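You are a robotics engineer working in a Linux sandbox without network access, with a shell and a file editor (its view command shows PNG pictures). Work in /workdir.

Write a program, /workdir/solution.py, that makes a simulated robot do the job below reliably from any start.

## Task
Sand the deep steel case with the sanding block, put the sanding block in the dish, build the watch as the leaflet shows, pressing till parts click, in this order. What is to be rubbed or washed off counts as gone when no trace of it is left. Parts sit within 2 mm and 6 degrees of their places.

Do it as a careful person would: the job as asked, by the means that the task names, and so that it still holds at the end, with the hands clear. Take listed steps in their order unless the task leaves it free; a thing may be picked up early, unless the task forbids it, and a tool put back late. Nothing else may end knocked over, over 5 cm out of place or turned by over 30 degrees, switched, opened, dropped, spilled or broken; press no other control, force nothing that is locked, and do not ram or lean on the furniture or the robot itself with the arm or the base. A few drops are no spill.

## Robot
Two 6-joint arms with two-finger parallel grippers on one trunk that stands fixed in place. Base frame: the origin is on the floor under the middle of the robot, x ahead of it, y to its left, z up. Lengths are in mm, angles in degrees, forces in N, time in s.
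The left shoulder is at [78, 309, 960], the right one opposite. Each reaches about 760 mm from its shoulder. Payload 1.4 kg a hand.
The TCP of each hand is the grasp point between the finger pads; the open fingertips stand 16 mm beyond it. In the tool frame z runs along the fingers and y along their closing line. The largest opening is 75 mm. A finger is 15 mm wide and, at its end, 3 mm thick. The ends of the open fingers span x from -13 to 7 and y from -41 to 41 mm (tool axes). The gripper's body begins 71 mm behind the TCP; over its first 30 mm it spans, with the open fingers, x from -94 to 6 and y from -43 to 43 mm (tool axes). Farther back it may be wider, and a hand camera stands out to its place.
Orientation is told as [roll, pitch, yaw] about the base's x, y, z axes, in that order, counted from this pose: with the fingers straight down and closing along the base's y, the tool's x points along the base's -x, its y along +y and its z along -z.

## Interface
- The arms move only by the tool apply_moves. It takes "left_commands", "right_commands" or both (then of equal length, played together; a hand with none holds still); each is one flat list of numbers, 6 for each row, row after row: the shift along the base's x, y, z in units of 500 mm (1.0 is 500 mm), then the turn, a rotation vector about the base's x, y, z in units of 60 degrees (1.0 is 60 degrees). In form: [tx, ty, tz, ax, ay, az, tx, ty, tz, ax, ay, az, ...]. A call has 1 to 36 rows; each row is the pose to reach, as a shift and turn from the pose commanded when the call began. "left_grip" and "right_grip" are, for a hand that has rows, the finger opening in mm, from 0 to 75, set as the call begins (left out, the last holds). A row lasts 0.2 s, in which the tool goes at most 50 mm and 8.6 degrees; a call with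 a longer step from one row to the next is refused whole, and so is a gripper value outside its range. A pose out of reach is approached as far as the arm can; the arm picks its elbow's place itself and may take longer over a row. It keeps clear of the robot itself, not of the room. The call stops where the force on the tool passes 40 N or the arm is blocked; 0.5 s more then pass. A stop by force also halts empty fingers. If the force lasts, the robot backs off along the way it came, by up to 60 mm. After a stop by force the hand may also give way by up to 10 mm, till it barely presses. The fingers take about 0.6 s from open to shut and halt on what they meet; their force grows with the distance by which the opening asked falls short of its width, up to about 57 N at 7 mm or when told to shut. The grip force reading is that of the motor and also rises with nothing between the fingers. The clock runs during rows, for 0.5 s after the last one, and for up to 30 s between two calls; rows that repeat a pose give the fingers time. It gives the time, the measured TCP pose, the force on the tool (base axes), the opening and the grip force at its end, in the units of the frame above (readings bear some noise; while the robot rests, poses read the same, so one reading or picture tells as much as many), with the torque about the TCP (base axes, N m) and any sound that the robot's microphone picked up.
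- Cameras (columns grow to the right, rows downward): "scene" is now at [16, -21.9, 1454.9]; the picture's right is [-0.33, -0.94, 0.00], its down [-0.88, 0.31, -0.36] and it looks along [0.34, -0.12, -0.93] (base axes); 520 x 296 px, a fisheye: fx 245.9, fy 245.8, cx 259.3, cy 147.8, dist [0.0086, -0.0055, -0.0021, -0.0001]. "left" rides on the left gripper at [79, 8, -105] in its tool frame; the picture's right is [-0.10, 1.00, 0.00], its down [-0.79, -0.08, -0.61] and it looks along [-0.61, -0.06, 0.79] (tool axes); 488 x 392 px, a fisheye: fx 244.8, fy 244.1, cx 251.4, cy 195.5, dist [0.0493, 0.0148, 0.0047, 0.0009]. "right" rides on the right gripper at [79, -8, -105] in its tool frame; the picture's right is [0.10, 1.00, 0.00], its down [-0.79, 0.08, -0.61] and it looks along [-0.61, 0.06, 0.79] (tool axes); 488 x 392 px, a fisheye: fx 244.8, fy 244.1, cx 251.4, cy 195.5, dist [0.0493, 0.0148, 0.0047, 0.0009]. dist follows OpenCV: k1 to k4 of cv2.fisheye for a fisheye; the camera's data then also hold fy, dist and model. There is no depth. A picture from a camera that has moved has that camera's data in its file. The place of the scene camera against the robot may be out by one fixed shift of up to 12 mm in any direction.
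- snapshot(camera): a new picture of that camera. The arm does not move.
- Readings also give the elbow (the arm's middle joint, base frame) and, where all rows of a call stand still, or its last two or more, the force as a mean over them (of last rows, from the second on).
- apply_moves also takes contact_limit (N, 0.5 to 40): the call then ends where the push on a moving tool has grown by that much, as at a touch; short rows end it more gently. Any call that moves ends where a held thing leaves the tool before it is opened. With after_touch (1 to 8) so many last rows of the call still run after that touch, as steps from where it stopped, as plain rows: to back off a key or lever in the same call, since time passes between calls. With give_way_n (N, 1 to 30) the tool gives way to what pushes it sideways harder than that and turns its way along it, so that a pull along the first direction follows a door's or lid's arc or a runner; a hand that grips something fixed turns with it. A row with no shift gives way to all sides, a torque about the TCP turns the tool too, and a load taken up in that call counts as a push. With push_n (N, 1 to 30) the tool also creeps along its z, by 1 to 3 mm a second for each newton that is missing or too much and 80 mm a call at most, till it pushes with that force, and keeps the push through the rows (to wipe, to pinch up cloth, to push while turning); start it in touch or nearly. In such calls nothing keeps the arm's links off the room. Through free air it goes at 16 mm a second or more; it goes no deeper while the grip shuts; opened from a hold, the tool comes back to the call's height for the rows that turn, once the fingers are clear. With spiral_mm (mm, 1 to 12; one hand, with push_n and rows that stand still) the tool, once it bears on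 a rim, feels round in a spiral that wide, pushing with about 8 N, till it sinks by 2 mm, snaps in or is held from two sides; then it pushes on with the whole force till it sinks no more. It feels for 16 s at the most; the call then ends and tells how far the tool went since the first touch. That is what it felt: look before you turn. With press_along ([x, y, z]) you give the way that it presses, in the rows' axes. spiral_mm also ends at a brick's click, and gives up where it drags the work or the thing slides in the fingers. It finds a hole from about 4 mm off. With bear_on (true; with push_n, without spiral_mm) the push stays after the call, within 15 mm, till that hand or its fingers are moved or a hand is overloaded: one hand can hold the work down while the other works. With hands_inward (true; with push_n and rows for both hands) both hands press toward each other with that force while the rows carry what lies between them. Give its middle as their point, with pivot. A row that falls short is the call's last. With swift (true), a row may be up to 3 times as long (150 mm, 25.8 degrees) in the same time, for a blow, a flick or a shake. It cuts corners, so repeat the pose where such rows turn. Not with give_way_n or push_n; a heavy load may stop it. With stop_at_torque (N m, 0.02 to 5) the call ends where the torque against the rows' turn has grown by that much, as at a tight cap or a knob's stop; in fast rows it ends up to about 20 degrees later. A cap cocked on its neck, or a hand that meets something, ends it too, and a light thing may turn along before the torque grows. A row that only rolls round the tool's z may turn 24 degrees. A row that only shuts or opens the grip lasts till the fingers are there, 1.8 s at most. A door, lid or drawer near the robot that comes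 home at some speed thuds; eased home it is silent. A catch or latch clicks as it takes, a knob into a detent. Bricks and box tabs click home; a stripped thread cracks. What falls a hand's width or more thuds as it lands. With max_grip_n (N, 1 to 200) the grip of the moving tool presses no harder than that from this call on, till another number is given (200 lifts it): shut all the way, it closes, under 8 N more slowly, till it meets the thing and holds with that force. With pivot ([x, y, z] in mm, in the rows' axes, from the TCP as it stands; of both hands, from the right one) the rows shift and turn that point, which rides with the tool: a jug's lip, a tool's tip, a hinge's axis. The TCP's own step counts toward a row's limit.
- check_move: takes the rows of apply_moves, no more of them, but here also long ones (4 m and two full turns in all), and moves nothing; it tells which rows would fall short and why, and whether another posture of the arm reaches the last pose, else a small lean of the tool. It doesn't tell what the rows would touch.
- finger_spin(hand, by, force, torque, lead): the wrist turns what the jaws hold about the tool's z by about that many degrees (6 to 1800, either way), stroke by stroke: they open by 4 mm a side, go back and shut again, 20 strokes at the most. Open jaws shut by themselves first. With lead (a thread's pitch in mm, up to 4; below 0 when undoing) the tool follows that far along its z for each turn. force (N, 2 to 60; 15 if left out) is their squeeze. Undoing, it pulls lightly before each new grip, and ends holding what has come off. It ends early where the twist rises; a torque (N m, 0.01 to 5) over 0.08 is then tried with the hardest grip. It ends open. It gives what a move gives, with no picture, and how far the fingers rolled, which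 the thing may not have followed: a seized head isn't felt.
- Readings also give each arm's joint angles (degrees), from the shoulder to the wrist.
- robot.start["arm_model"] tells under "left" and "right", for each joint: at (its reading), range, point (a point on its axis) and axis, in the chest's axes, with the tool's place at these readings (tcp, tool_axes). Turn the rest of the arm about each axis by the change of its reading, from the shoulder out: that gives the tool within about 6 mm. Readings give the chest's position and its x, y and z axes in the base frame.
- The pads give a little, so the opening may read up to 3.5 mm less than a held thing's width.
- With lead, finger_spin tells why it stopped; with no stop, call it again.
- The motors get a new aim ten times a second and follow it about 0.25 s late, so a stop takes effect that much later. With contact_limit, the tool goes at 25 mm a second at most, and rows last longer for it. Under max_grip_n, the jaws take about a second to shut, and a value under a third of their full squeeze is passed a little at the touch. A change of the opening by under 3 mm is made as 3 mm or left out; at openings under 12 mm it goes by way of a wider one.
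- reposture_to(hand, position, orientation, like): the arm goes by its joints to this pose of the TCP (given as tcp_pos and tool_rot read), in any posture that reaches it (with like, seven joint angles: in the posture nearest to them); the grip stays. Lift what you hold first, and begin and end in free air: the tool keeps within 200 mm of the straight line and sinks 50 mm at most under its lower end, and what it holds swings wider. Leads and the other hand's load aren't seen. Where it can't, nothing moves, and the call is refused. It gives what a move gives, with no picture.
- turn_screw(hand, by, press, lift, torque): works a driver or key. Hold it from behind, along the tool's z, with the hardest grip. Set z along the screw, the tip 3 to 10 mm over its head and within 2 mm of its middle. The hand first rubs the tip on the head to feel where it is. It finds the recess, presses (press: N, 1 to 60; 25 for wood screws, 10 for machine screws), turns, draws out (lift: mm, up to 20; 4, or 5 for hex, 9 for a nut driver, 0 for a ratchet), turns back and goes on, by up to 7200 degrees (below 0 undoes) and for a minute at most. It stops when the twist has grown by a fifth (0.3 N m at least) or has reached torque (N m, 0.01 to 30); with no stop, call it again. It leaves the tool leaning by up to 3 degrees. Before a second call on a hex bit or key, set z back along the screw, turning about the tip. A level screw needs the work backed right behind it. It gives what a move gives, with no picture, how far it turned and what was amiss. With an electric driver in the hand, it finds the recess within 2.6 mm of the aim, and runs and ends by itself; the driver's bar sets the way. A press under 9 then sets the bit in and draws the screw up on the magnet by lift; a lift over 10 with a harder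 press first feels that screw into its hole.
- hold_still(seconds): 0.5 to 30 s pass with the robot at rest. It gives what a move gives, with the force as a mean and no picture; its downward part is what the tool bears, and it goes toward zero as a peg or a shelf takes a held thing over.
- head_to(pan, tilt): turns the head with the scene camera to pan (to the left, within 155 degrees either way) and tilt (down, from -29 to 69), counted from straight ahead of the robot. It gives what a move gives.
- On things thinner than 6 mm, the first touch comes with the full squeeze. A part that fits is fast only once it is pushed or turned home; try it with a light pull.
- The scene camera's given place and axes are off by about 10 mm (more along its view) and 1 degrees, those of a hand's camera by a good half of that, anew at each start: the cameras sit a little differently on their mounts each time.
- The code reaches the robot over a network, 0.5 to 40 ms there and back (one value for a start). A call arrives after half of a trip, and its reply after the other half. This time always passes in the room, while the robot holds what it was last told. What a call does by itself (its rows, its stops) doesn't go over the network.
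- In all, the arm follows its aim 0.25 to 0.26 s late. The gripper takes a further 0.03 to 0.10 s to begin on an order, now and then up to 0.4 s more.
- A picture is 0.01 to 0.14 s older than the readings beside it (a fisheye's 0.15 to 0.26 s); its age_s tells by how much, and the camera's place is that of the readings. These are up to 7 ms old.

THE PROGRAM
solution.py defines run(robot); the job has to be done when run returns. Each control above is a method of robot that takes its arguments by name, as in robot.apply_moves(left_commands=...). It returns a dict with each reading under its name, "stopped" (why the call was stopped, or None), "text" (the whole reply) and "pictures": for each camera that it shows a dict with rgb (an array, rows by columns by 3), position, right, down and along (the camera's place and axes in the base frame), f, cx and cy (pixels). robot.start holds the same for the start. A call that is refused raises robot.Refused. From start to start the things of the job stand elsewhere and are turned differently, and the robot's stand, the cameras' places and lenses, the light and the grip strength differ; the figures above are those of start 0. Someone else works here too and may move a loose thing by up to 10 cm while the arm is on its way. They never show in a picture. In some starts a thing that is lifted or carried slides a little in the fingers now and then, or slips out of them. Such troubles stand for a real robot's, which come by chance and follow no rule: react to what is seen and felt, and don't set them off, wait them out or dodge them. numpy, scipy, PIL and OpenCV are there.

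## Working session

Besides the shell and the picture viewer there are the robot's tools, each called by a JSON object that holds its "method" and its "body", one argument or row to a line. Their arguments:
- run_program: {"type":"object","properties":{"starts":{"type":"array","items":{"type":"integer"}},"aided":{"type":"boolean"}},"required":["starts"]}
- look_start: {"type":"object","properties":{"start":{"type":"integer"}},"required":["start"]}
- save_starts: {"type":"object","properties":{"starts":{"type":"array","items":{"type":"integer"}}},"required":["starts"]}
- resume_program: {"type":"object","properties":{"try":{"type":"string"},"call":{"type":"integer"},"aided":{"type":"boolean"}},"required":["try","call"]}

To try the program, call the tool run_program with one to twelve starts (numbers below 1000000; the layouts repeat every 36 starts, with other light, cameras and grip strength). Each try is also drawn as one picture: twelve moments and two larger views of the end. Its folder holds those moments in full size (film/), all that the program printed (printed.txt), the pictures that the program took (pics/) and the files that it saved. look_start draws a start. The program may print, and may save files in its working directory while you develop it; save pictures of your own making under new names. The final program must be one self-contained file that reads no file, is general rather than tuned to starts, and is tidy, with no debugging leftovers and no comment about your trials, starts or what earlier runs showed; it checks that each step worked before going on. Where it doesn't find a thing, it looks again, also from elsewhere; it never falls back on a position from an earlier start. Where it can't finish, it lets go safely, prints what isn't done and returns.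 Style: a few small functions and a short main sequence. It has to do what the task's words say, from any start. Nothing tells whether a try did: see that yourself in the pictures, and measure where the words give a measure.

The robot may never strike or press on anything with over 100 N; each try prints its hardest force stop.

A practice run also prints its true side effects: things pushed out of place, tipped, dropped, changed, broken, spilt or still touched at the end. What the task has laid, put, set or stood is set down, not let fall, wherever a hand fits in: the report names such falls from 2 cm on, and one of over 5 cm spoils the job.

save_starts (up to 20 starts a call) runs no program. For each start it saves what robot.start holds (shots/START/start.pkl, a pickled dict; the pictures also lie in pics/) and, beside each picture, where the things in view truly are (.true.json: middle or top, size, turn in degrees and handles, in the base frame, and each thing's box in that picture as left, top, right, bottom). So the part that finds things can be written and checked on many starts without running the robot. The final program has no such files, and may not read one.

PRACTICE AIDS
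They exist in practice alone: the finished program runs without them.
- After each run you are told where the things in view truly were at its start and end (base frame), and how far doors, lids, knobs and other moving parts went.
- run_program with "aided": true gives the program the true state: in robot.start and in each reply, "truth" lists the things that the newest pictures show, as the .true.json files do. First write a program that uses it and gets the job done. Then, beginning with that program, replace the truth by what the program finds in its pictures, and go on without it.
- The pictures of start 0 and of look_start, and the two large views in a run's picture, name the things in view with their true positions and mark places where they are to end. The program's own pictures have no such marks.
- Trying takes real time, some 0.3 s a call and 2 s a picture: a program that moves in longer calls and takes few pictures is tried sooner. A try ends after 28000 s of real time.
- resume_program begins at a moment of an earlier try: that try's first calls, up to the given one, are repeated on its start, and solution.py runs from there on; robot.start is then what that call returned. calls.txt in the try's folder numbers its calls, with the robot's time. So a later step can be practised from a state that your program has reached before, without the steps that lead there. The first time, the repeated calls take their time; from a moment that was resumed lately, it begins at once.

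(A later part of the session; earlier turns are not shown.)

{"method": "run_program", "body": {
  "starts": [307,291,306,322,311,293],
  "aided": true
}}

```text
start 307: the program ran to its end; ended at 1128 s after 638 calls; force stops 0; side effects: none; picture: runs/042_start307/film.png
truly, at the start (base frame, mm): sanding block middle [384.0, -10.0, 751.0], turned 52.0 degrees; deep steel case middle [572.0, -50.0, 768.0], turned -90.0 degrees; dish top [580.0, -275.0, 744.0], turned -90.0 degrees; movement ring middle [523.0, 194.0, 759.0], turned -104.0 degrees; dial movement middle [506.0, 126.0, 760.0], turned -174.0 degrees; domed watch glass middle [468.0, 208.0, 759.0], turned -104.0 degrees; fluted bezel middle [451.0, 140.0, 760.0], turned -104.0 degrees; buckle strap middle [481.0, -12.0, 742.0], turned 128.0 degrees; tail strap middle [455.0, -183.0, 759.0], turned -81.0 degrees; strap rest middle [434.0, -188.0, 748.0], turned -81.0 degrees; dish middle [580.0, -275.0, 747.0], turned -90.0 degrees; watch parts board middle [487.0, 167.0, 749.0], turned -104.0 degrees
truly, at the end (base frame, mm): sanding block middle [580.0, -278.0, 755.0], turned 59.0 degrees; deep steel case middle [572.0, -49.0, 768.0], turned -89.0 degrees; dish top [580.0, -275.0, 744.0], turned -90.0 degrees; dial movement middle [570.0, -49.0, 768.0], turned -90.0 degrees; domed watch glass middle [570.0, -49.0, 774.0], turned 166.0 degrees; fluted bezel middle [570.0, -49.0, 775.0], turned -108.0 degrees; buckle strap middle [572.0, 17.0, 764.0], turned -94.0 degrees; tail strap middle [571.0, -130.0, 764.0], turned -90.0 degrees; red tin middle [490.0, -495.0, 752.0], turned -80.0 degrees; parcel box left front ear middle [468.0, -592.0, 741.0], turned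 to -0.0 degrees (shut 90.0, open 0.0); strap rest middle [434.0, -188.0, 748.0], turned -81.0 degrees; watch parts board middle [487.0, 167.0, 749.0], turned -104.0 degrees; parcel box inner wall middle [421.0, -720.0, 741.0], turned to 0.0 degrees (shut 90.0, open 0.0); dish middle [580.0, -275.0, 747.0], turned -90.0 degrees; parcel box left side middle [561.0, -592.0, 741.0], turned to 0.0 degrees (shut 90.0, open 0.0); strap carton middle [610.0, -500.0, 749.0], turned -6.0 degrees
truly, parts that move: parcel box left front ear turns from 90 (shut) to 0 (open) degrees: -0 at the start, -0 to -0 on the way, -0 at the end; parcel box inner wall turns from 90 (shut) to 0 (open) degrees: 0 at the start, 0 to 0 on the way, 0 at the end; parcel box left side turns from 90 (shut) to 0 (open) degrees: 0 at the start, 0 to 0 on the way, 0 at the end; parcel box wall top turns from 90 (shut) to 0 (open) degrees: -0 at the start, -0 to -0 on the way, -0 at the end; parcel box left back ear turns from 90 (shut) to 0 (open) degrees: 0 at the start, 0 to 0 on the way, 0 at the end; parcel box front wall turns from 90 (shut) to 0 (open) degrees: -0 at the start, -0 to -0 on the way, -0 at the end
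the bezel did not click

start 291: the program ran to its end; ended at 566 s after 291 calls; force stops 0; side effects: none; picture: runs/042_start291/film.png
truly, at the start (base frame, mm): sanding block middle [475.0, 43.0, 751.0], turned 116.0 degrees; deep steel case middle [572.0, 50.0, 768.0], turned -90.0 degrees; dish top [567.0, -165.0, 744.0], turned 16.0 degrees; movement ring middle [564.0, 275.0, 759.0], turned -88.0 degrees; dial movement middle [567.0, 205.0, 760.0], turned -158.0 degrees; domed watch glass middle [508.0, 273.0, 759.0], turned -88.0 degrees; fluted bezel middle [511.0, 203.0, 760.0], turned -88.0 degrees; buckle strap middle [451.0, -238.0, 747.0], turned -69.0 degrees; tail strap middle [457.0, -152.0, 759.0], turned -77.0 degrees; strap rest middle [436.0, -158.0, 748.0], turned -77.0 degrees; dish middle [567.0, -165.0, 747.0], turned 16.0 degrees; watch parts board middle [538.0, 239.0, 749.0], turned -88.0 degrees; red tin middle [490.0, -395.0, 752.0], turned -80.0 degrees
truly, at the end (base frame, mm): sanding block middle [567.0, -167.0, 755.0], turned -74.0 degrees; deep steel case middle [572.0, 50.0, 768.0], turned -95.0 degrees; dish top [567.0, -165.0, 744.0], turned 16.0 degrees; dial movement middle [569.0, 50.0, 768.0], turned -101.0 degrees; domed watch glass middle [569.0, 50.0, 774.0], turned -86.0 degrees; fluted bezel middle [569.0, 50.0, 775.0], turned -112.0 degrees; buckle strap middle [450.0, -234.0, 748.0], turned -70.0 degrees; tail strap middle [457.0, -152.0, 759.0], turned -77.0 degrees; red tin middle [490.0, -395.0, 752.0], turned -80.0 degrees; parcel box left front ear middle [468.0, -492.0, 741.0], turned to -0.0 degrees (shut 90.0, open 0.0); parcel box inner wall middle [421.0, -620.0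, 741.0], turned to 0.0 degrees (shut 90.0, open 0.0); parcel box wall top middle [446.0, -620.0, 741.0], turned to -0.0 degrees (shut 90.0, open 0.0); parcel box front wall middle [471.0, -620.0, 741.0], turned to -0.0 degrees (shut 90.0, open 0.0); strap rest middle [436.0, -158.0, 748.0], turned -77.0 degrees; parcel box left side middle [561.0, -492.0, 741.0], turned to 0.0 degrees (shut 90.0, open 0.0); watch parts board middle [537.0, 239.0, 749.0], turned -88.0 degrees
truly, parts that move: parcel box left front ear turns from 90 (shut) to 0 (open) degrees: -0 at the start, -0 to -0 on the way, -0 at the end; parcel box inner wall turns from 90 (shut) to 0 (open) degrees: 0 at the start, 0 to 0 on the way, 0 at the end; parcel box wall top turns from 90 (shut) to 0 (open) degrees: -0 at the start, -0 to -0 on the way, -0 at the end; parcel box left side turns from 90 (shut) to 0 (open) degrees: 0 at the start, 0 to 0 on the way, 0 at the end; parcel box front wall turns from 90 (shut) to 0 (open) degrees: -0 at the start, -0 to -0 on the way, -0 at the end; parcel box left back ear turns from 90 (shut) to 0 (open) degrees: 0 at the start, 0 to 0 on the way, 0 at the end
the bezel slipped out
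no hold on the buckle strap serves
no arm gets there
no arm gets there
no arm gets there
no arm gets there
no arm gets there
no arm gets there
7 tries have failed; not done: fitting the buckle strap, fitting the tail strap, making sure that the block is still in the dish
no hold on the buckle strap serves
no hold on the buckle strap serves
no hold on the buckle strap serves

start 306: the program ran to its end; ended at 707 s after 418 calls; force stops 0; side effects: none; picture: runs/042_start306/film.png
truly, at the start (base frame, mm): sanding block middle [348.0, -130.0, 751.0], turned -142.0 degrees; deep steel case middle [472.0, -50.0, 768.0], turned -90.0 degrees; dish top [480.0, -275.0, 744.0], turned -90.0 degrees; movement ring middle [398.0, 113.0, 759.0], turned -114.0 degrees; dial movement middle [370.0, 49.0, 760.0], turned 176.0 degrees; domed watch glass middle [346.0, 136.0, 759.0], turned -114.0 degrees; fluted bezel middle [318.0, 72.0, 760.0], turned -114.0 degrees; buckle strap middle [303.0, -244.0, 742.0], turned 73.0 degrees; tail strap middle [370.0, -294.0, 759.0], turned -107.0 degrees; watch parts board middle [358.0, 92.0, 749.0], turned -114.0 degrees; strap rest middle [349.0, -288.0, 748.0], turned -107.0 degrees; dish middle [480.0, -275.0, 747.0], turned -90.0 degrees; watch leaflet middle [671.0, -88.0, 873.0], turned -89.0 degrees; red tin middle [390.0, -495.0, 752.0], turned -80.0 degrees
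truly, at the end (base frame, mm): sanding block middle [480.0, -277.0, 755.0], turned -90.0 degrees; deep steel case middle [472.0, -51.0, 768.0], turned -90.0 degrees; dish top [480.0, -275.0, 744.0], turned -90.0 degrees; movement ring middle [469.0, -51.0, 767.0], turned -113.0 degrees; dial movement middle [469.0, -51.0, 768.0], turned -90.0 degrees; domed watch glass middle [470.0, -51.0, 774.0], turned -114.0 degrees; fluted bezel middle [470.0, -51.0, 775.0], turned -113.0 degrees; buckle strap middle [469.0, 16.0, 764.0], turned -89.0 degrees; tail strap middle [470.0, -132.0, 764.0], turned -90.0 degrees; red tin middle [390.0, -495.0, 752.0], turned -80.0 degrees; strap rest middle [352.0, -291.0, 748.0], turned -106.0 degrees; parcel box left front ear middle [368.0, -592.0, 741.0], turned to -0.0 degrees (shut 90.0, open 0.0); strap carton middle [510.0, -500.0, 749.0], turned -6.0 degrees; parcel box left side middle [461.0, -592.0, 741.0], turned to 0.0 degrees (shut 90.0, open 0.0); dish middle [480.0, -275.0, 747.0], turned -90.0 degrees; parcel box inner wall middle [321.0, -720.0, 741.0], turned to 0.0 degrees (shut 90.0, open 0.0)
truly, parts that move: parcel box left front ear turns from 90 (shut) to 0 (open) degrees: -0 at the start, -0 to -0 on the way, -0 at the end; parcel box left side turns from 90 (shut) to 0 (open) degrees: 0 at the start, 0 to 0 on the way, 0 at the end; parcel box inner wall turns from 90 (shut) to 0 (open) degrees: 0 at the start, 0 to 0 on the way, 0 at the end; parcel box left back ear turns from 90 (shut) to 0 (open) degrees: 0 at the start, 0 to 0 on the way, 0 at the end

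start 322: the program ran to its end; ended at 927 s after 445 calls; force stops 0; side effects: none; picture: runs/042_start322/film.png
truly, at the start (base frame, mm): sanding block middle [388.0, -50.0, 751.0], turned -174.0 degrees; deep steel case middle [472.0, -50.0, 768.0], turned -90.0 degrees; dish top [480.0, -275.0, 744.0], turned -90.0 degrees; movement ring middle [407.0, 160.0, 759.0], turned -89.0 degrees; dial movement middle [408.0, 90.0, 760.0], turned -159.0 degrees; domed watch glass middle [351.0, 159.0, 759.0], turned -89.0 degrees; fluted bezel middle [352.0, 89.0, 760.0], turned -89.0 degrees; buckle strap middle [375.0, -335.0, 742.0], turned 27.0 degrees; tail strap middle [358.0, -176.0, 759.0], turned -73.0 degrees; strap rest middle [337.0, -184.0, 748.0], turned -73.0 degrees; dish middle [480.0, -275.0, 747.0], turned -90.0 degrees; watch parts board middle [380.0, 124.0, 749.0], turned -89.0 degrees; watch leaflet middle [653.0, -148.0, 873.0], turned -94.0 degrees; red tin middle [390.0, -495.0, 752.0], turned -80.0 degrees
truly, at the end (base frame, mm): sanding block middle [480.0, -274.0, 755.0], turned 90.0 degrees; deep steel case middle [472.0, -51.0, 768.0], turned -93.0 degrees; dish top [480.0, -275.0, 744.0], turned -90.0 degrees; dial movement middle [470.0, -51.0, 768.0], turned -95.0 degrees; domed watch glass middle [351.0, 159.0, 759.0], turned -89.0 degrees; fluted bezel middle [352.0, 89.0, 760.0], turned -89.0 degrees; buckle strap middle [375.0, -335.0, 742.0], turned 27.0 degrees; tail strap middle [358.0, -176.0, 759.0], turned -73.0 degrees; red tin middle [390.0, -495.0, 752.0], turned -80.0 degrees; parcel box left front ear middle [369.0, -592.0, 741.0], turned to -0.0 degrees (shut 90.0, open 0.0);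 strap rest middle [337.0, -184.0, 748.0], turned -73.0 degrees; strap carton middle [510.0, -500.0, 749.0], turned -6.0 degrees; dish middle [480.0, -275.0, 747.0], turned -90.0 degrees; parcel box left side middle [462.0, -592.0, 741.0], turned to 0.0 degrees (shut 90.0, open 0.0); parcel box inner wall middle [322.0, -720.0, 741.0], turned to 0.0 degrees (shut 90.0, open 0.0); parcel box wall top middle [346.0, -720.0, 741.0], turned to -0.0 degrees (shut 90.0, open 0.0)
truly, parts that move: parcel box left front ear turns from 90 (shut) to 0 (open) degrees: -0 at the start, -0 to -0 on the way, -0 at the end; parcel box left side turns from 90 (shut) to 0 (open) degrees: 0 at the start, 0 to 0 on the way, 0 at the end; parcel box inner wall turns from 90 (shut) to 0 (open) degrees: 0 at the start, 0 to 0 on the way, 0 at the end; parcel box left back ear turns from 90 (shut) to 0 (open) degrees: 0 at the start, 0 to 0 on the way, 0 at the end; parcel box wall top turns from 90 (shut) to 0 (open) degrees: -0 at the start, -0 to -0 on the way, -0 at the end
the fingers missed the dial
the dial is not in its seat
the fingers missed the dial
the fingers missed the dial
the fingers missed the dial
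the fingers missed the dial
the fingers missed the dial
7 tries have failed; not done: fitting the dial, fitting the glass, fitting the bezel, fitting the buckle strap, fitting the tail strap, making sure that the block is still in the dish

start 311: the program ran to its end; ended at 829 s after 478 calls; force stops 0; side effects: none; picture: runs/042_start311/film.png
truly, at the start (base frame, mm): sanding block middle [313.0, 18.0, 751.0], turned -117.0 degrees; deep steel case middle [472.0, 0.0, 768.0], turned -90.0 degrees; dish top [513.0, -209.0, 744.0], turned -109.0 degrees; movement ring middle [504.0, 255.0, 759.0], turned -103.0 degrees; dial movement middle [489.0, 186.0, 760.0], turned -173.0 degrees; domed watch glass middle [450.0, 267.0, 759.0], turned -103.0 degrees; fluted bezel middle [435.0, 199.0, 760.0], turned -103.0 degrees; buckle strap middle [496.0, -203.0, 752.0], turned 37.0 degrees; tail strap middle [386.0, -137.0, 759.0], turned -93.0 degrees; strap rest middle [364.0, -137.0, 748.0], turned -93.0 degrees; dish middle [513.0, -209.0, 747.0], turned -109.0 degrees; watch parts board middle [469.0, 227.0, 749.0], turned -103.0 degrees; red tin middle [390.0, -445.0, 752.0], turned -80.0 degrees; watch leaflet middle [716.0, -117.0, 873.0], turned -101.0 degrees
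truly, at the end (base frame, mm): sanding block middle [511.0, -209.0, 755.0], turned -139.0 degrees; deep steel case middle [473.0, 0.0, 768.0], turned -90.0 degrees; dish top [513.0, -209.0, 744.0], turned -109.0 degrees; dial movement middle [471.0, 0.0, 768.0], turned -89.0 degrees; domed watch glass middle [471.0, 0.0, 774.0], turned -104.0 degrees; fluted bezel middle [471.0, 0.0, 775.0], turned 137.0 degrees; buckle strap middle [469.0, 67.0, 764.0], turned -88.0 degrees; tail strap middle [470.0, -81.0, 764.0], turned -91.0 degrees; red tin middle [390.0, -445.0, 752.0], turned -80.0 degrees; parcel box left front ear middle [368.0, -542.0, 741.0], turned to -0.0 degrees (shut 90.0, open 0.0); parcel box left side middle [461.0, -542.0, 741.0], turned to 0.0 degrees (shut 90.0, open 0.0); strap carton middle [510.0, -450.0, 749.0], turned -6.0 degrees; parcel box inner wall middle [321.0, -670.0, 741.0], turned to 0.0 degrees (shut 90.0, open 0.0); parcel box wall top middle [346.0, -670.0, 741.0], turned to -0.0 degrees (shut 90.0, open 0.0); parcel box front wall middle [371.0, -670.0, 741.0], turned to -0.0 degrees (shut 90.0, open 0.0); watch parts board middle [469.0, 226.0, 749.0], turned -103.0 degrees
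truly, parts that move: parcel box left front ear turns from 90 (shut) to 0 (open) degrees: -0 at the start, -0 to -0 on the way, -0 at the end; parcel box left side turns from 90 (shut) to 0 (open) degrees: 0 at the start, 0 to 0 on the way, 0 at the end; parcel box inner wall turns from 90 (shut) to 0 (open) degrees: 0 at the start, 0 to 0 on the way, 0 at the end; parcel box wall top turns from 90 (shut) to 0 (open) degrees: -0 at the start, -0 to -0 on the way, -0 at the end; parcel box front wall turns from 90 (shut) to 0 (open) degrees: -0 at the start, -0 to -0 on the way, -0 at the end; parcel box left back ear turns from 90 (shut) to 0 (open) degrees: 0 at the start, 0 to 0 on the way, 0 at the end

start 293: the program ran to its end; ended at 1228 s after 669 calls; force stops 0; side effects: none; picture: runs/042_start293/film.png
truly, at the start (base frame, mm): sanding block middle [347.0, -32.0, 751.0], turned -97.0 degrees; deep steel case middle [422.0, -50.0, 768.0], turned -90.0 degrees; dish top [420.0, -249.0, 744.0], turned 4.0 degrees; movement ring middle [406.0, 166.0, 759.0], turned -76.0 degrees; dial movement middle [423.0, 98.0, 760.0], turned -146.0 degrees; domed watch glass middle [352.0, 153.0, 759.0], turned -76.0 degrees; fluted bezel middle [369.0, 85.0, 760.0], turned -76.0 degrees; buckle strap middle [247.0, -89.0, 742.0], turned 179.0 degrees; tail strap middle [312.0, -166.0, 759.0], turned -94.0 degrees; strap rest middle [290.0, -166.0, 748.0], turned -94.0 degrees; watch parts board middle [387.0, 125.0, 749.0], turned -76.0 degrees; dish middle [420.0, -249.0, 747.0], turned 4.0 degrees; watch leaflet middle [643.0, -121.0, 873.0], turned -80.0 degrees; red tin middle [340.0, -495.0, 752.0], turned -80.0 degrees
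truly, at the end (base frame, mm): sanding block middle [420.0, -249.0, 755.0], turned 94.0 degrees; deep steel case middle [422.0, -51.0, 768.0], turned -91.0 degrees; dish top [420.0, -249.0, 744.0], turned 4.0 degrees; dial movement middle [420.0, -51.0, 768.0], turned -94.0 degrees; domed watch glass middle [420.0, -51.0, 774.0], turned -45.0 degrees; fluted bezel middle [420.0, -51.0, 775.0], turned -75.0 degrees; buckle strap middle [423.0, 16.0, 764.0], turned -95.0 degrees; tail strap middle [418.0, -132.0, 764.0], turned -92.0 degrees; red tin middle [340.0, -495.0, 752.0], turned -80.0 degrees; parcel box left front ear middle [318.0, -592.0, 741.0], turned to -0.0 degrees (shut 90.0, open 0.0); strap carton middle [460.0, -500.0, 749.0], turned -6.0 degrees; parcel box left side middle [411.0, -592.0, 741.0], turned to 0.0 degrees (shut 90.0, open 0.0); dish middle [420.0, -249.0, 747.0], turned 4.0 degrees; strap rest middle [291.0, -172.0, 748.0], turned -93.0 degrees; parcel box inner wall middle [271.0, -720.0, 741.0], turned to 0.0 degrees (shut 90.0, open 0.0); parcel box wall top middle [296.0, -720.0, 741.0], turned to -0.0 degrees (shut 90.0, open 0.0)
truly, parts that move: parcel box left front ear turns from 90 (shut) to 0 (open) degrees: -0 at the start, -0 to -0 on the way, -0 at the end; parcel box left side turns from 90 (shut) to 0 (open) degrees: 0 at the start, 0 to 0 on the way, 0 at the end; parcel box left back ear turns from 90 (shut) to 0 (open) degrees: 0 at the start, 0 to 0 on the way, 0 at the end; parcel box inner wall turns from 90 (shut) to 0 (open) degrees: 0 at the start, 0 to 0 on the way, 0 at the end; parcel box wall top turns from 90 (shut) to 0 (open) degrees: -0 at the start, -0 to -0 on the way, -0 at the end
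the left arm was stopped
the left arm was stopped on its way
the fingers missed the buckle strap
the fingers missed the buckle strap
the fingers missed the buckle strap
the fingers missed the buckle strap
```

```bash
cd /workdir; ./lg 42 322 'STEP 6' 70 | cut -c1-230
```

```text
 249.2 STEP 6 @109
 278.9 look #22 right (0.1 18.2 77.7 y89.4 t8.0) holder 0.87 shift [-0.1 -0.6 -2]
 278.9 case (0 0.2 21.7 y0 t0.0) T[2 0 22..33 y-90 t0] E[0 0.2 -0.4 0.0d]
 278.9 > drop_in dial @115
 278.9 > take dial 0.00 [] @115
 278.9 route dial right tool (-64.6 140 37.2 y138.7 t8.0) lean 8 goal 0 cpu 0.1
 284.9 detect dial ok #23 0.93 q 0.95 next [] (-61.8 140 17.7 y-69.7 t0.4) T[-62 140 17..24 y-159 t0] E[0.1 0 1.3 -0.7d]
 284.9 look #23 right (-65 141.2 48.9 y138.5 t7.8) holder 0.63 shift [0 0 -0.1]
 284.9 detect dial any ok #23 0.93 q 0.95 next [0.18] (-61.8 140 17.7 y-69.7 t0.4) T[-62 140 17..24 y-159 t0] E[0.1 0 1.3 -0.7d]
 284.9 route dial right tool (-60.9 139.2 38.2 y-39.7 t7.6) lean 8 goal 0 cpu 0.1
 299.8 detect dial ok #24 0.94 q 0.97 next [] (-59.1 138.2 18.3 y-69.3 t0.7) T[-62 140 17..24 y-159 t0] E[2.7 -1.8 1.9 -0.3d]
 299.8 look #24 right (-61 138.1 44.3 y-39.4 t7.5) holder 0.96 shift [0 0 0]
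 299.8 detect dial any ok #24 0.93 q 0.97 next [0.16] (-59.1 138.2 18.3 y-69.4 t0.7) T[-62 140 17..24 y-159 t0] E[2.7 -1.8 1.9 -0.4d]
 299.8 route dial right tool (-58 137.4 38.8 y-39.4 t7.3) lean 8 goal 0 cpu 0.1
 305.1 arrive [1.3 1.4 3.1] F [-0.7, -2.1, 0.2]
 309.9 arrive [0.2 -0.4 -0.7] F [-6.7, -6.5, 0.7]
 311 detect parts board ok #25 0.84 q 0.98 next [] (-87.8 173.5 2 y90.7 t1.1) T[-90 175 0..19 y-89 t0] E[2.2 -1.6 2.5 -0.3d]
 311 detect dial ok #25 0.87 q 0.95 next [] (-59.1 138.5 18.2 y-68.9 t0.6) T[-62 140 17..24 y-159 t0] E[2.8 -1.5 1.8 0.1d]
 311 detect bezel ok #25 0.62 q 0.73 next [] (-115.4 137.9 19.4 y0 t0.2) T[-118 139 17..24 y-89 t0] E[2.4 -1.1 1.9]
 311 look #25 right (-56.8 135.4 22.7 y-39.5 t7.2) holder 0.91 shift [0 0.3 0.5]
 317.8 > search dial @134
 324.4 look #26 right (-87.7 93.3 123.4 y-29.7 t8.0) holder 0.93 shift [-0.7 1.2 -0.1]
 324.4 detect parts board any ok #26 0.85 q 0.93 next [0.42] (-90.4 173 1.8 y90.8 t1.3) T[-91 174 0..19 y-89 t0] E[0.6 -1 2.3 -0.2d]
 324.4 detect strap rest any ok #26 0.71 q 0.97 next [] (-132.4 -133.6 0.7 y106.9 t1.2) T[-133 -134 0..17 y-73 t0] E[0.6 0.4 1.2 -0.1d]
 324.4 detect dish any ok #26 0.49 q 1.00 next [0.11] (9.3 -224.1 -2.5 y90.2 t0.2) T[10 -225 0..14 y-90 t0] E[-0.8 0.9 -2.3 0.2d]
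 324.4 detect dial any ok #26 0.92 q 0.98 next [0.29] (-35.7 174.1 8.8 y-54.7 t0.5) T[-36 175 8..15 y-145 t0] E[0.2 -0.9 1.4 0.3d]
 324.4 ! take Trouble('the fingers missed the dial')
 324.4 ! drop_in Trouble('the fingers missed the dial')
 324.4 PRINT the fingers missed the dial
 338.3 look #27 right (-1 21.1 80.2 y89.7 t8.1) holder 0.93 shift [-0.4 0.1 -0.1]
 338.3 case (-0.1 0.2 21.7 y0 t0.0) T[2 0 22..33 y-90 t0] E[-0.1 0.2 -0.4 0.0d]
 338.3 > drop_in dial @142
 338.3 > take dial 0.00 [] @142
 338.3 route dial right tool (-36.3 172.4 29.8 y65.3 t19.8) lean 20 goal 0 cpu 0.1
 344.5 detect dial ok #28 0.91 q 0.95 next [] (-37.8 176.5 8.3 y-54.7 t0.7) T[-36 175 8..15 y-145 t0] E[-1.9 1.5 0.9 0.3d]
 344.5 look #28 right (-33.6 176.2 47.3 y65.5 t19.7) holder 0.54 shift [0 0 0.1]
 344.5 detect dial any ok #28 0.91 q 0.95 next [0.21] (-37.8 176.5 8.3 y-54.6 t0.7) T[-36 175 8..15 y-145 t0] E[-1.9 1.5 0.9 0.4d]
 344.5 route dial right tool (-38.3 174.8 29.3 y65.4 t19.6) lean 20 goal 0 cpu 0.1
 350.7 arrive [-0.2 1.1 3.3] F [-1.7, -3.3, 0.8]
 356 arrive [0.2 0.9 3.2] F [-2.6, -2.7, 1.2]
 361.4 arrive [0.6 0.9 2.7] F [-7.5, -7.8, 1.4]
 362.5 detect parts board ok #29 0.90 q 0.99 next [] (-90.8 174.4 1.2 y90.7 t1.7) T[-91 174 0..19 y-89 t0] E[0.3 0.4 1.7 -0.3d]
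 362.5 detect dial ok #29 0.79 q 0.94 next [] (-35.7 175.3 7.6 y-55.1 t0.7) T[-36 175 8..15 y-145 t0] E[0.2 0.3 0.2 -0.1d]
 362.5 look #29 right (-35.7 180.4 17.2 y65.4 t19.7) holder 0.60 shift [-0.1 0.3 0.3]
 368.3 arrive [0.6 0.4 0.3] F [-2.6, -2.9, -0.4]
 369.4 detect parts board ok #30 0.89 q 0.98 next [] (-90.6 174.5 1.2 y90.7 t1.7) T[-91 174 0..19 y-89 t0] E[0.5 0.4 1.7 -0.3d]
 369.4 detect dial ok #30 0.76 q 0.92 next [] (-35.4 175.3 7.6 y-55.1 t0.6) T[-36 175 8..15 y-145 t0] E[0.4 0.3 0.2 -0.1d]
 369.4 look #30 right (-33.8 178.2 13.8 y65 t19.7) holder 0.61 shift [0 0 0]
 375.3 look #31 right (-35.5 175.7 25.5 y64.8 t18.9) holder 0.63 shift [0.1 0 -0] | load q 0.93 d [-0.1 0.1 0.1][-0.3 0.3 0.1] at (-37.2 172.5 19.5 y-55 t1.8) T[-38 173 18..26 y-145 t1] E[0.7 -0.4 1.1
 375.3 route dial right tool (-37.5 170.9 40.7 y64.8 t18.9) lean 20 goal 0 cpu 0.0
 375.3 > land right case (0 0 10 y0 t0.0) [0.90 0.90 2.50] @169
 386.6 look #32 right (-3.8 6.1 46.8 y119.6 t20.4) holder 0.74 shift [-0.1 4 -0.7] | load q 0.96 d [0 0 0][-0.1 0.3 0] at (-2.2 3 40.7 y-0.2 t1.4) T[-2 -1 41..49 y-90 t1] E[-0.4 4 -0.7 -0.2d]
 391.7 arrive [-0.3 0.2 0.4] F [1.2, 1.9, -1.8]
 392.9 look #33 right (-2.6 1.8 37.2 y119.6 t20.2) holder 0.73 shift [-0.5 -1.5 -0.9] | load q 0.97 d [0 0 -0][-0.1 0.1 0.2] at (-1 -1.2 31.1 y-0.1 t0.6) T[0 -4 33..42 y-90 t2] E[-1.2 2.8 -2.3 -0.1d]
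 398.1 arrive [-0.3 -0.2 -0.5] F [0.8, 0.6, -0.7]
 399.3 look #34 right (-2.1 4.5 37.7 y119.5 t20.6) holder 0.69 shift [0 1.5 0.3] | load q 0.96 d [0 0 -0][-0.1 0.1 0.1] at (-0.4 1.5 31.5 y0 t0.4) T[1 -3 33..42 y-90 t2] E[-1.6 4.5 -1.9 -0.0d]
 404.5 arrive [-0.3 0.7 0.8] F [-1.5, -0.4, 0.2]
 405.6 look #35 right (-1.7 2.8 38.1 y119.7 t20.3) holder 0.73 shift [0.2 -1.1 -0.5] | load q 0.96 d [0 0 -0][0 0 0.1] at (-0.1 -0.2 32 y0.2 t0.1) T[1 -3 34..43 y-89 t3] E[-1.3 2.8 -3.4 -0.8d]
 405.6 > let_go right @192
 411.3 detect dial NO #36 0.38 q 0.45 next [] (1.8 0.3 28.4 y145.3 t0.2) T[2 -3 22..40 y-91 t13] E[-0.4 3.4 1 146.3d]
 411.3 look #36 right (-1.9 0.3 57.5 y119.7 t20.2) holder 0.75 shift [0.9 -0.7 -0.2]
 425 look #37 right (21.3 -34.1 86.5 y-44.5 t8.4) holder 0.97 shift [0.1 -2.2 3]
 435.1 look #38 right (-22.4 40.4 77.9 y74.4 t1.7) holder 0.78 shift [-0.7 -1.2 -0.5]
 440.4 look #39 right (-15.7 -5.1 154.8 y45.8 t7.9) holder 0.93 shift [0.9 1.1 0.7]
 440.4 > search dial @208
 446 look #40 right (-15.9 -3.4 126.6 y0.4 t7.9) holder 0.95 shift [-0.4 0.3 0.3]
 446 detect parts board any ok #40 0.79 q 1.00 next [0.39] (-91.8 174.2 3.7 y90.7 t1.6) T[-91 174 0..19 y-89 t0] E[-0.8 0.2 4.2 -0.3d]
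 446 detect strap rest any ok #40 0.68 q 0.96 next [] (-132.5 -135.4 1.1 y106.9 t1.4) T[-133 -134 0..17 y-73 t0] E[0.5 -1.4 1.6 -0.1d]
 446 detect dish any ok #40 0.71 q 1.00 next [] (8.8 -224.1 -1 y90.3 t0.9) T[10 -225 0..14 y-90 t0] E[-1.3 0.9 -0.8 0.3d]
 446 detect dial any NO #40 0.27 q 0.36 next [0.22] (-1.3 -14 29.4 y-122.6 t19.5) T[2 -3 22..40 y-91 t13] E[-3.5 -12.2 1.7 -121.6d]
```

```bash
cd /workdir && ./lg 42 322 'STEP 6' 330 1 'parts board\|strap rest\|detect dish' | tail -n +62 | cut -c1-200 | head -90; cat dev/pv.py; grep -n -A12 "^13[2-4]" runs/042_start322/calls.txt | head -30
```

```text
 451.9 look #41 right (-84 63.8 124.3 y-0.1 t7.6) holder 0.94 shift [0 -0.2 -0]
 451.9 detect dial any NO #41 0.20 q 0.36 next [0.19] (8.7 -21.4 26.2 y-132 t19.8) T[2 -3 22..40 y-91 t13] E[7.2 -19.4 -1.4 -131.0d]
 460.6 look #42 right (-83.3 -74.8 124 y0.2 t7.7) holder 0.94 shift [0.1 -0.2 -0.1]
 460.6 detect dial any NO #42 0.21 q 0.30 next [0.06] (2.4 -17 28.8 y-178.7 t30.8) T[2 -3 22..40 y-91 t13] E[0.9 -15.7 0.9 -177.7d]
 470.7 look #43 right (2.7 64.9 130.4 y0.1 t20.1) holder 0.96 shift [0.5 0.4 0.5]
 470.7 detect dial any NO #43 0.30 q 0.39 next [] (-2.5 -18.7 27.2 y120.7 t15.2) T[2 -3 22..40 y-91 t13] E[-4.8 -16.7 -0.4 121.7d]
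 477.2 look #44 right (34.7 -75.5 124.9 y0.3 t8.1) holder 0.94 shift [-1.2 -0.5 -0.6]
 477.2 detect dial any NO #44 0.20 q 0.30 next [0.18] (-17.3 14.9 26.2 y114.6 t31.7) T[2 -3 22..40 y-91 t13] E[-21.3 18.5 -1.7 115.6d]
 477.2 > survey @223
 503.9 look #45 left (31.6 124.9 138.6 y-44.9 t14.3) holder 0.81 shift [1.1 -0.9 0.2]
 512.6 look #46 left (-86.2 187.9 124.5 y-0.7 t7.6) holder 0.95 shift [-1 -0.9 -0.3]
 518.5 look #47 left (-164.3 41.5 128.5 y0.2 t7.9) holder 0.91 shift [0.3 0.9 0.3]
 540.5 look #48 right (-163.6 -130.2 127.8 y0.1 t8.3) holder 0.93 shift [0.7 0.1 0.4]
 548.1 look #49 right (-144.5 -300.4 125.6 y-0.1 t7.9) holder 0.94 shift [0.4 -0.2 0]
 555.5 look #50 right (-15 -221.2 127.6 y0.1 t8.2) holder 0.94 shift [-0.3 -1.2 0.2]
 555.5 detect sanding block any ok #50 0.63 q 0.66 next [0.23] (11.2 -222.4 2.7 y-89.7 t0.1) T[10 -224 4..26 y90 t0] E[1 1.6 -1.3 0.3d]
 555.5 detect tail strap any ok #50 0.86 q 0.90 next [0.66] (-128.1 -70.9 19.2 y-73.1 t0.4) T[-112 -126 17..21 y-73 t0] E[0.1 0.8 1.8 -0.1d]
 555.5 detect buckle strap any ok #50 0.79 q 0.97 next [0.51] (-57 -265.1 0.1 y-152.2 t0.1) T[-95 -285 0..4 y27 t0] E[0 0 0.2 0.8d]
 555.5 detect dial any ok #47 0.47 q 0.77 next [0.45] (40 -13.1 4.4 y-25.9 t10.3) T[2 -3 22..40 y-91 t13] E[38.5 -10 -23.1 -24.9d]
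 555.5 detect bezel any ok #46 0.83 q 0.88 next [0.41] (-117.7 139.4 16.4 y0 t0.2) T[-118 139 17..24 y-89 t0] E[0.2 0.4 -0.1]
 555.5 detect glass any ok #46 1.00 q 1.00 next [0.19] (-118.5 209.6 15.7 y0 t0.2) T[-119 209 17..22 y-89 t0] E[0.3 0.6 -0.7]
 555.5 ! drop_in Trouble('the dial is not in its seat')
 555.5 PRINT the dial is not in its seat
 592 look #51 right (0.9 18.1 77.8 y89.4 t8.0) holder 0.90 shift [-0.9 -0.3 -1.8]
 592 case (0.2 0.5 21.7 y-0.5 t0.0) T[2 0 22..33 y-90 t0] E[0.2 0.5 -0.4 -0.5d]
 592 > drop_in dial @250
 592 > take dial 0.00 [] @250
 592 route dial right tool (43.4 -13 25 y3.7 t3.7) lean 14 goal 0 cpu 0.1
 600.5 detect dial NO #52 0.07 q 0.10 next [] (34.7 -18 5.2 y167.3 t12.7) T[2 -3 22..40 y-91 t13] E[33.3 -15 -22.3 168.3d]
 600.5 look #52 right (40.2 -12.3 49.2 y4.3 t3.4) holder 0.92 shift [-3.1 -0.6 0.5]
 600.5 detect dial any NO #52 0.21 q 0.30 next [0.07] (-17.1 3.4 29.2 y4.4 t30.3) T[2 -3 22..40 y-91 t13] E[-21.1 6.1 1.3 5.4d]
 600.5 > search dial @253
 606.6 look #53 right (22.8 -36 123.6 y-14.4 t7.9) holder 0.95 shift [1.8 1.3 1]
 606.6 detect dial any NO #53 0.21 q 0.31 next [0.21] (-18.9 6.6 27.6 y78.6 t30.3) T[2 -3 22..40 y-91 t13] E[-22.9 9.4 -0.3 79.6d]
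 612.2 look #54 right (-45 55.6 122.6 y0 t7.6) holder 0.94 shift [0.2 -0.3 -0.3]
 612.2 detect dial any NO #54 0.26 q 0.36 next [0.2] (-0.9 -14.7 29.8 y105.9 t21.3) T[2 -3 22..40 y-91 t13] E[-3.7 -12.9 2.2 106.9d]
 621 look #55 right (-44.7 -83.6 123.5 y0.3 t7.7) holder 0.97 shift [-0.2 0 -0.4]
 621 detect dial any NO #55 0.07 q 0.11 next [] (31.3 -15.9 5.8 y58.8 t12.5) T[2 -3 22..40 y-91 t13] E[29.8 -12.9 -21.7 59.8d]
 630.6 look #56 right (45.8 31.6 130.2 y44.5 t20.3) holder 0.82 shift [1.9 -0.8 0.2]
 630.6 detect dial any ok #56 0.64 q 0.65 next [0.3] (2.1 -2 24.5 y1.8 t0.0) T[2 -3 22..40 y-91 t13] E[-0.1 1 -2.9 2.8d]
 630.6 route dial right tool (1.9 -1.3 44.4 y106.8 t2.0) lean 2 goal 0 cpu 0.1
 638.9 detect dial ok #57 0.48 q 0.55 next [] (0.5 -1.2 24.5 y-1.4 t0.0) T[2 -3 22..40 y-91 t13] E[-1.7 1.8 -2.9 -0.4d]
 638.9 look #57 right (1.4 -2.2 49.2 y106.2 t2.1) holder 0.86 shift [-1 -1.1 -0.2]
 638.9 detect dial any ok #57 0.49 q 0.55 next [0.11] (0.5 -1.1 24.5 y-1.7 t0.0) T[2 -3 22..40 y-91 t13] E[-1.7 1.9 -2.9 -0.7d]
 638.9 route dial right tool (0.5 0 45 y88.3 t8.0) lean 8 goal 0 cpu 0.1
 642.8 detect dial NO #58 0.39 q 0.40 next [] (1.4 -4.6 33.3 y150.8 t0.0) T[2 -3 22..40 y-91 t13] E[-0.8 -1.6 5.9 151.8d]
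 642.8 look #58 right (-1.8 2.5 43.1 y88.7 t7.5) holder 0.89 shift [-0.4 0.4 -1]
 642.8 detect dial any NO #58 0.39 q 0.40 next [0.16] (1.4 -4.6 33.3 y150.8 t0.0) T[2 -3 22..40 y-91 t13] E[-0.8 -1.6 5.9 151.8d]
 642.8 route dial right tool (0.5 0 45 y88.3 t8.0) lean 8 goal 0 cpu 0.1
 648.3 arrive [0 -0.1 0.9] F [-6.2, -4.3, 1.2]
 649.4 detect dial NO #59 0.34 q 0.34 next [] (1.2 -4.2 33 y150 t0.1) T[2 -3 22..40 y-91 t13] E[-1 -1.2 5.6 151.0d]
 649.4 look #59 right (1.1 1.8 30.2 y87.9 t8.0) holder 0.89 shift [0.6 -0.3 0.1]
 653.3 > search dial @279
 662.5 look #60 right (-16.3 -0.8 122.1 y0.8 t7.3) holder 0.94 shift [-0.1 0.7 0.4]
 662.5 detect dial any ok #60 0.79 q 0.81 next [0.25] (1.5 0.1 24.5 y-2.8 t0.0) T[1 0 24..31 y-92 t0] E[0.3 0.1 0.1 -0.8d]
 662.5 ! take Trouble('the fingers missed the dial')
 662.5 ! drop_in Trouble('the fingers missed the dial')
 662.5 PRINT the fingers missed the dial
 672.5 look #61 right (2.2 17.5 77.8 y89.4 t7.8) holder 0.93 shift [0.5 -1.1 -1.2]
 672.5 case (0.8 0 21.7 y0 t0.0) T[3 0 22..33 y-90 t0] E[-0.2 0 -0.4 0.0d]
 672.5 > drop_in dial @286
 672.5 > take dial 0.00 [] @286
 672.5 route dial right tool (2.5 0.1 45 y-2.7 t8.0) lean 8 goal 0 cpu 0.1
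 680.8 detect dial ok #62 0.70 q 0.72 next [] (1.4 0.3 24.5 y-3 t0.1) T[1 0 24..31 y-92 t0] E[0.2 0.3 0.1 -1.0d]
 680.8 look #62 right (3.2 2.2 48.8 y-2.3 t8.1) holder 0.95 shift [-1.5 1.1 1]
 680.8 detect dial any ok #62 0.71 q 0.72 next [0.2] (1.4 0.3 24.5 y-3.1 t0.1) T[1 0 24..31 y-92 t0] E[0.2 0.3 0.1 -1.1d]
 680.8 route dial right tool (2.5 0.2 45 y-3.1 t7.9) lean 8 goal 0 cpu 0.1
 686.1 arrive [0.7 -0.7 -1.3] F [0.4, 0.1, 1.1]
 691.4 arrive [0.1 0.1 3.9] F [1.6, 0.0, 3.0]
 696.6 arrive [1.2 0.7 3.7] F [-0.3, -0.2, 1.9]
 697.7 detect dial ok #63 0.69 q 0.73 next [] (0.7 -0.6 24.5 y-1.1 t0.0) T[1 -1 25..31 y-91 t0] E[-0.5 0.4 0.1 -0.1d]
 697.7 look #63 right (5.7 1 33.4 y-3 t8.6) holder 0.92 shift [-0.1 0.1 0.6]
 702.9 arrive [1 1.3 4.3] F [0.1, 0.6, 2.3]
 707.8 arrive [0.8 0.2 1.3] F [0.2, -0.1, 0.4]
 708.9 detect dial ok #64 0.71 q 0.75 next [] (0.7 -0.7 24.5 y-0.2 t0.1) T[0 -1 24..31 y-91 t0] E[0.5 0.3 0.1 0.8d]
 708.9 look #64 right (3.8 -1.4 30.2 y-1.3 t8.2) holder 0.92 shift [-0.3 -0.2 -0.3]
 712.8 > search dial @315
 717.7 look #65 right (-14.1 -1.6 121.6 y-0.1 t7.3) holder 0.94 shift [0.1 0.3 -0.1]
 717.7 detect dial any ok #65 0.78 q 0.79 next [0.29] (0.7 -0.5 24.5 y-0.5 t0.1) T[0 -1 24..31 y-91 t0] E[0.5 0.5 0.1 0.5d]
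 717.7 ! take Trouble('the fingers missed the dial')
 717.7 ! drop_in Trouble('the fingers missed the dial')
 717.7 PRINT the fingers missed the dial
 727.6 look #66 right (2.7 17.5 79.5 y89.6 t8.0) holder 0.90 shift [1.2 -0.9 -1]
 727.6 case (0.2 -0.9 21.7 y1.5 t0.0) T[2 -1 22..33 y-88 t0] E[0.2 0.2 -0.4 -0.5d]
 727.6 > drop_in dial @322
 727.6 > take dial 0.00 [] @322
 727.6 route dial right tool (0.8 0.4 45 y74 t8.0) lean 8 goal 0 cpu 0.1
 731.5 detect dial ok #67 0.71 q 0.73 next [] (0.7 -1.3 24.5 y-1.4 t0.1) T[0 -1 24..31 y-91 t0] E[0.5 -0.3 0.1 -0.4d]
 731.5 look #67 right (0.1 4.3 47.9 y74.3 t8.0) holder 0.90 shift [-0.7 1.7 0.5]
 731.5 detect dial any ok #67 0.71 q 0.74 next [0.14] (0.7 -1.3 24.5 y-1.4 t0.1) T[0 -1 24..31 y-91 t0] E[0.5 -0.3 0.1 -0.4d]
# pv.py RUN START thing scale size cols i j k ... : crops round the case (thing '-' = no marks)
exec(open('/workdir/tools/new.py').read())
run,st,name,scale,size,cols=int(sys.argv[1]),int(sys.argv[2]),sys.argv[3],float(sys.argv[4]),int(sys.argv[5]),int(sys.argv[6]); L=load(run,st); ims=[]
for i in map(int,sys.argv[7:]):
    e=L[i]
    if name in THINGS and any(f[0]==name for f in e['fits']): im=shot(run,st,i,name,scale,size)
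    else:
        v=view_of(e); im=draw(v,scale,at=v.pose@inv(e['mount'])@at(z=16) if name=='tip' else e['things']['case']@at(0,float(name[1:] or 0) if name[0]=='-' else 0,8),size=size); cv2.putText(im,f'{st}#{i}',(3,14),0,.5,(0,0,255),1)
    ims.append(im)
sheet(ims,'/workdir/v/a.png',cols,1)
132:132 311.0 s snapshot
133:133 316.1 s apply_moves
134:134 317.8 s apply_moves
135-135 319.2 s apply_moves
136-136 323.3 s apply_moves
137-137 324.4 s hold_still
138-138 324.5 s snapshot
139-139 334.8 s apply_moves
140-140 337.2 s apply_moves
141-141 338.3 s hold_still
142-142 338.3 s snapshot
143-143 343.4 s apply_moves
144-144 344.5 s hold_still
145-145 344.5 s snapshot
146-146 346.9 s apply_moves
```

```bash
cd /workdir && python3 dev/pv.py 42 322 tip 3 75 4 24 25 26 30 33 35 36 37; cp v/a.png v/b.png;  python3 dev/pv.py 42 322 holder 1.6 150 3 32 33 34 35 23 28
```

```text
Traceback (most recent call last):
  File "/workdir/dev/pv.py", line 6, in <module>
    if name in THINGS and any(f[0]==name for f in e['fits']): im=shot(run,st,i,name,scale,size)
                                                                 ~~~~^^^^^^^^^^^^^^^^^^^^^^^^^^
  File "<string>", line 94, in shot
KeyError: 'shelf'
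```

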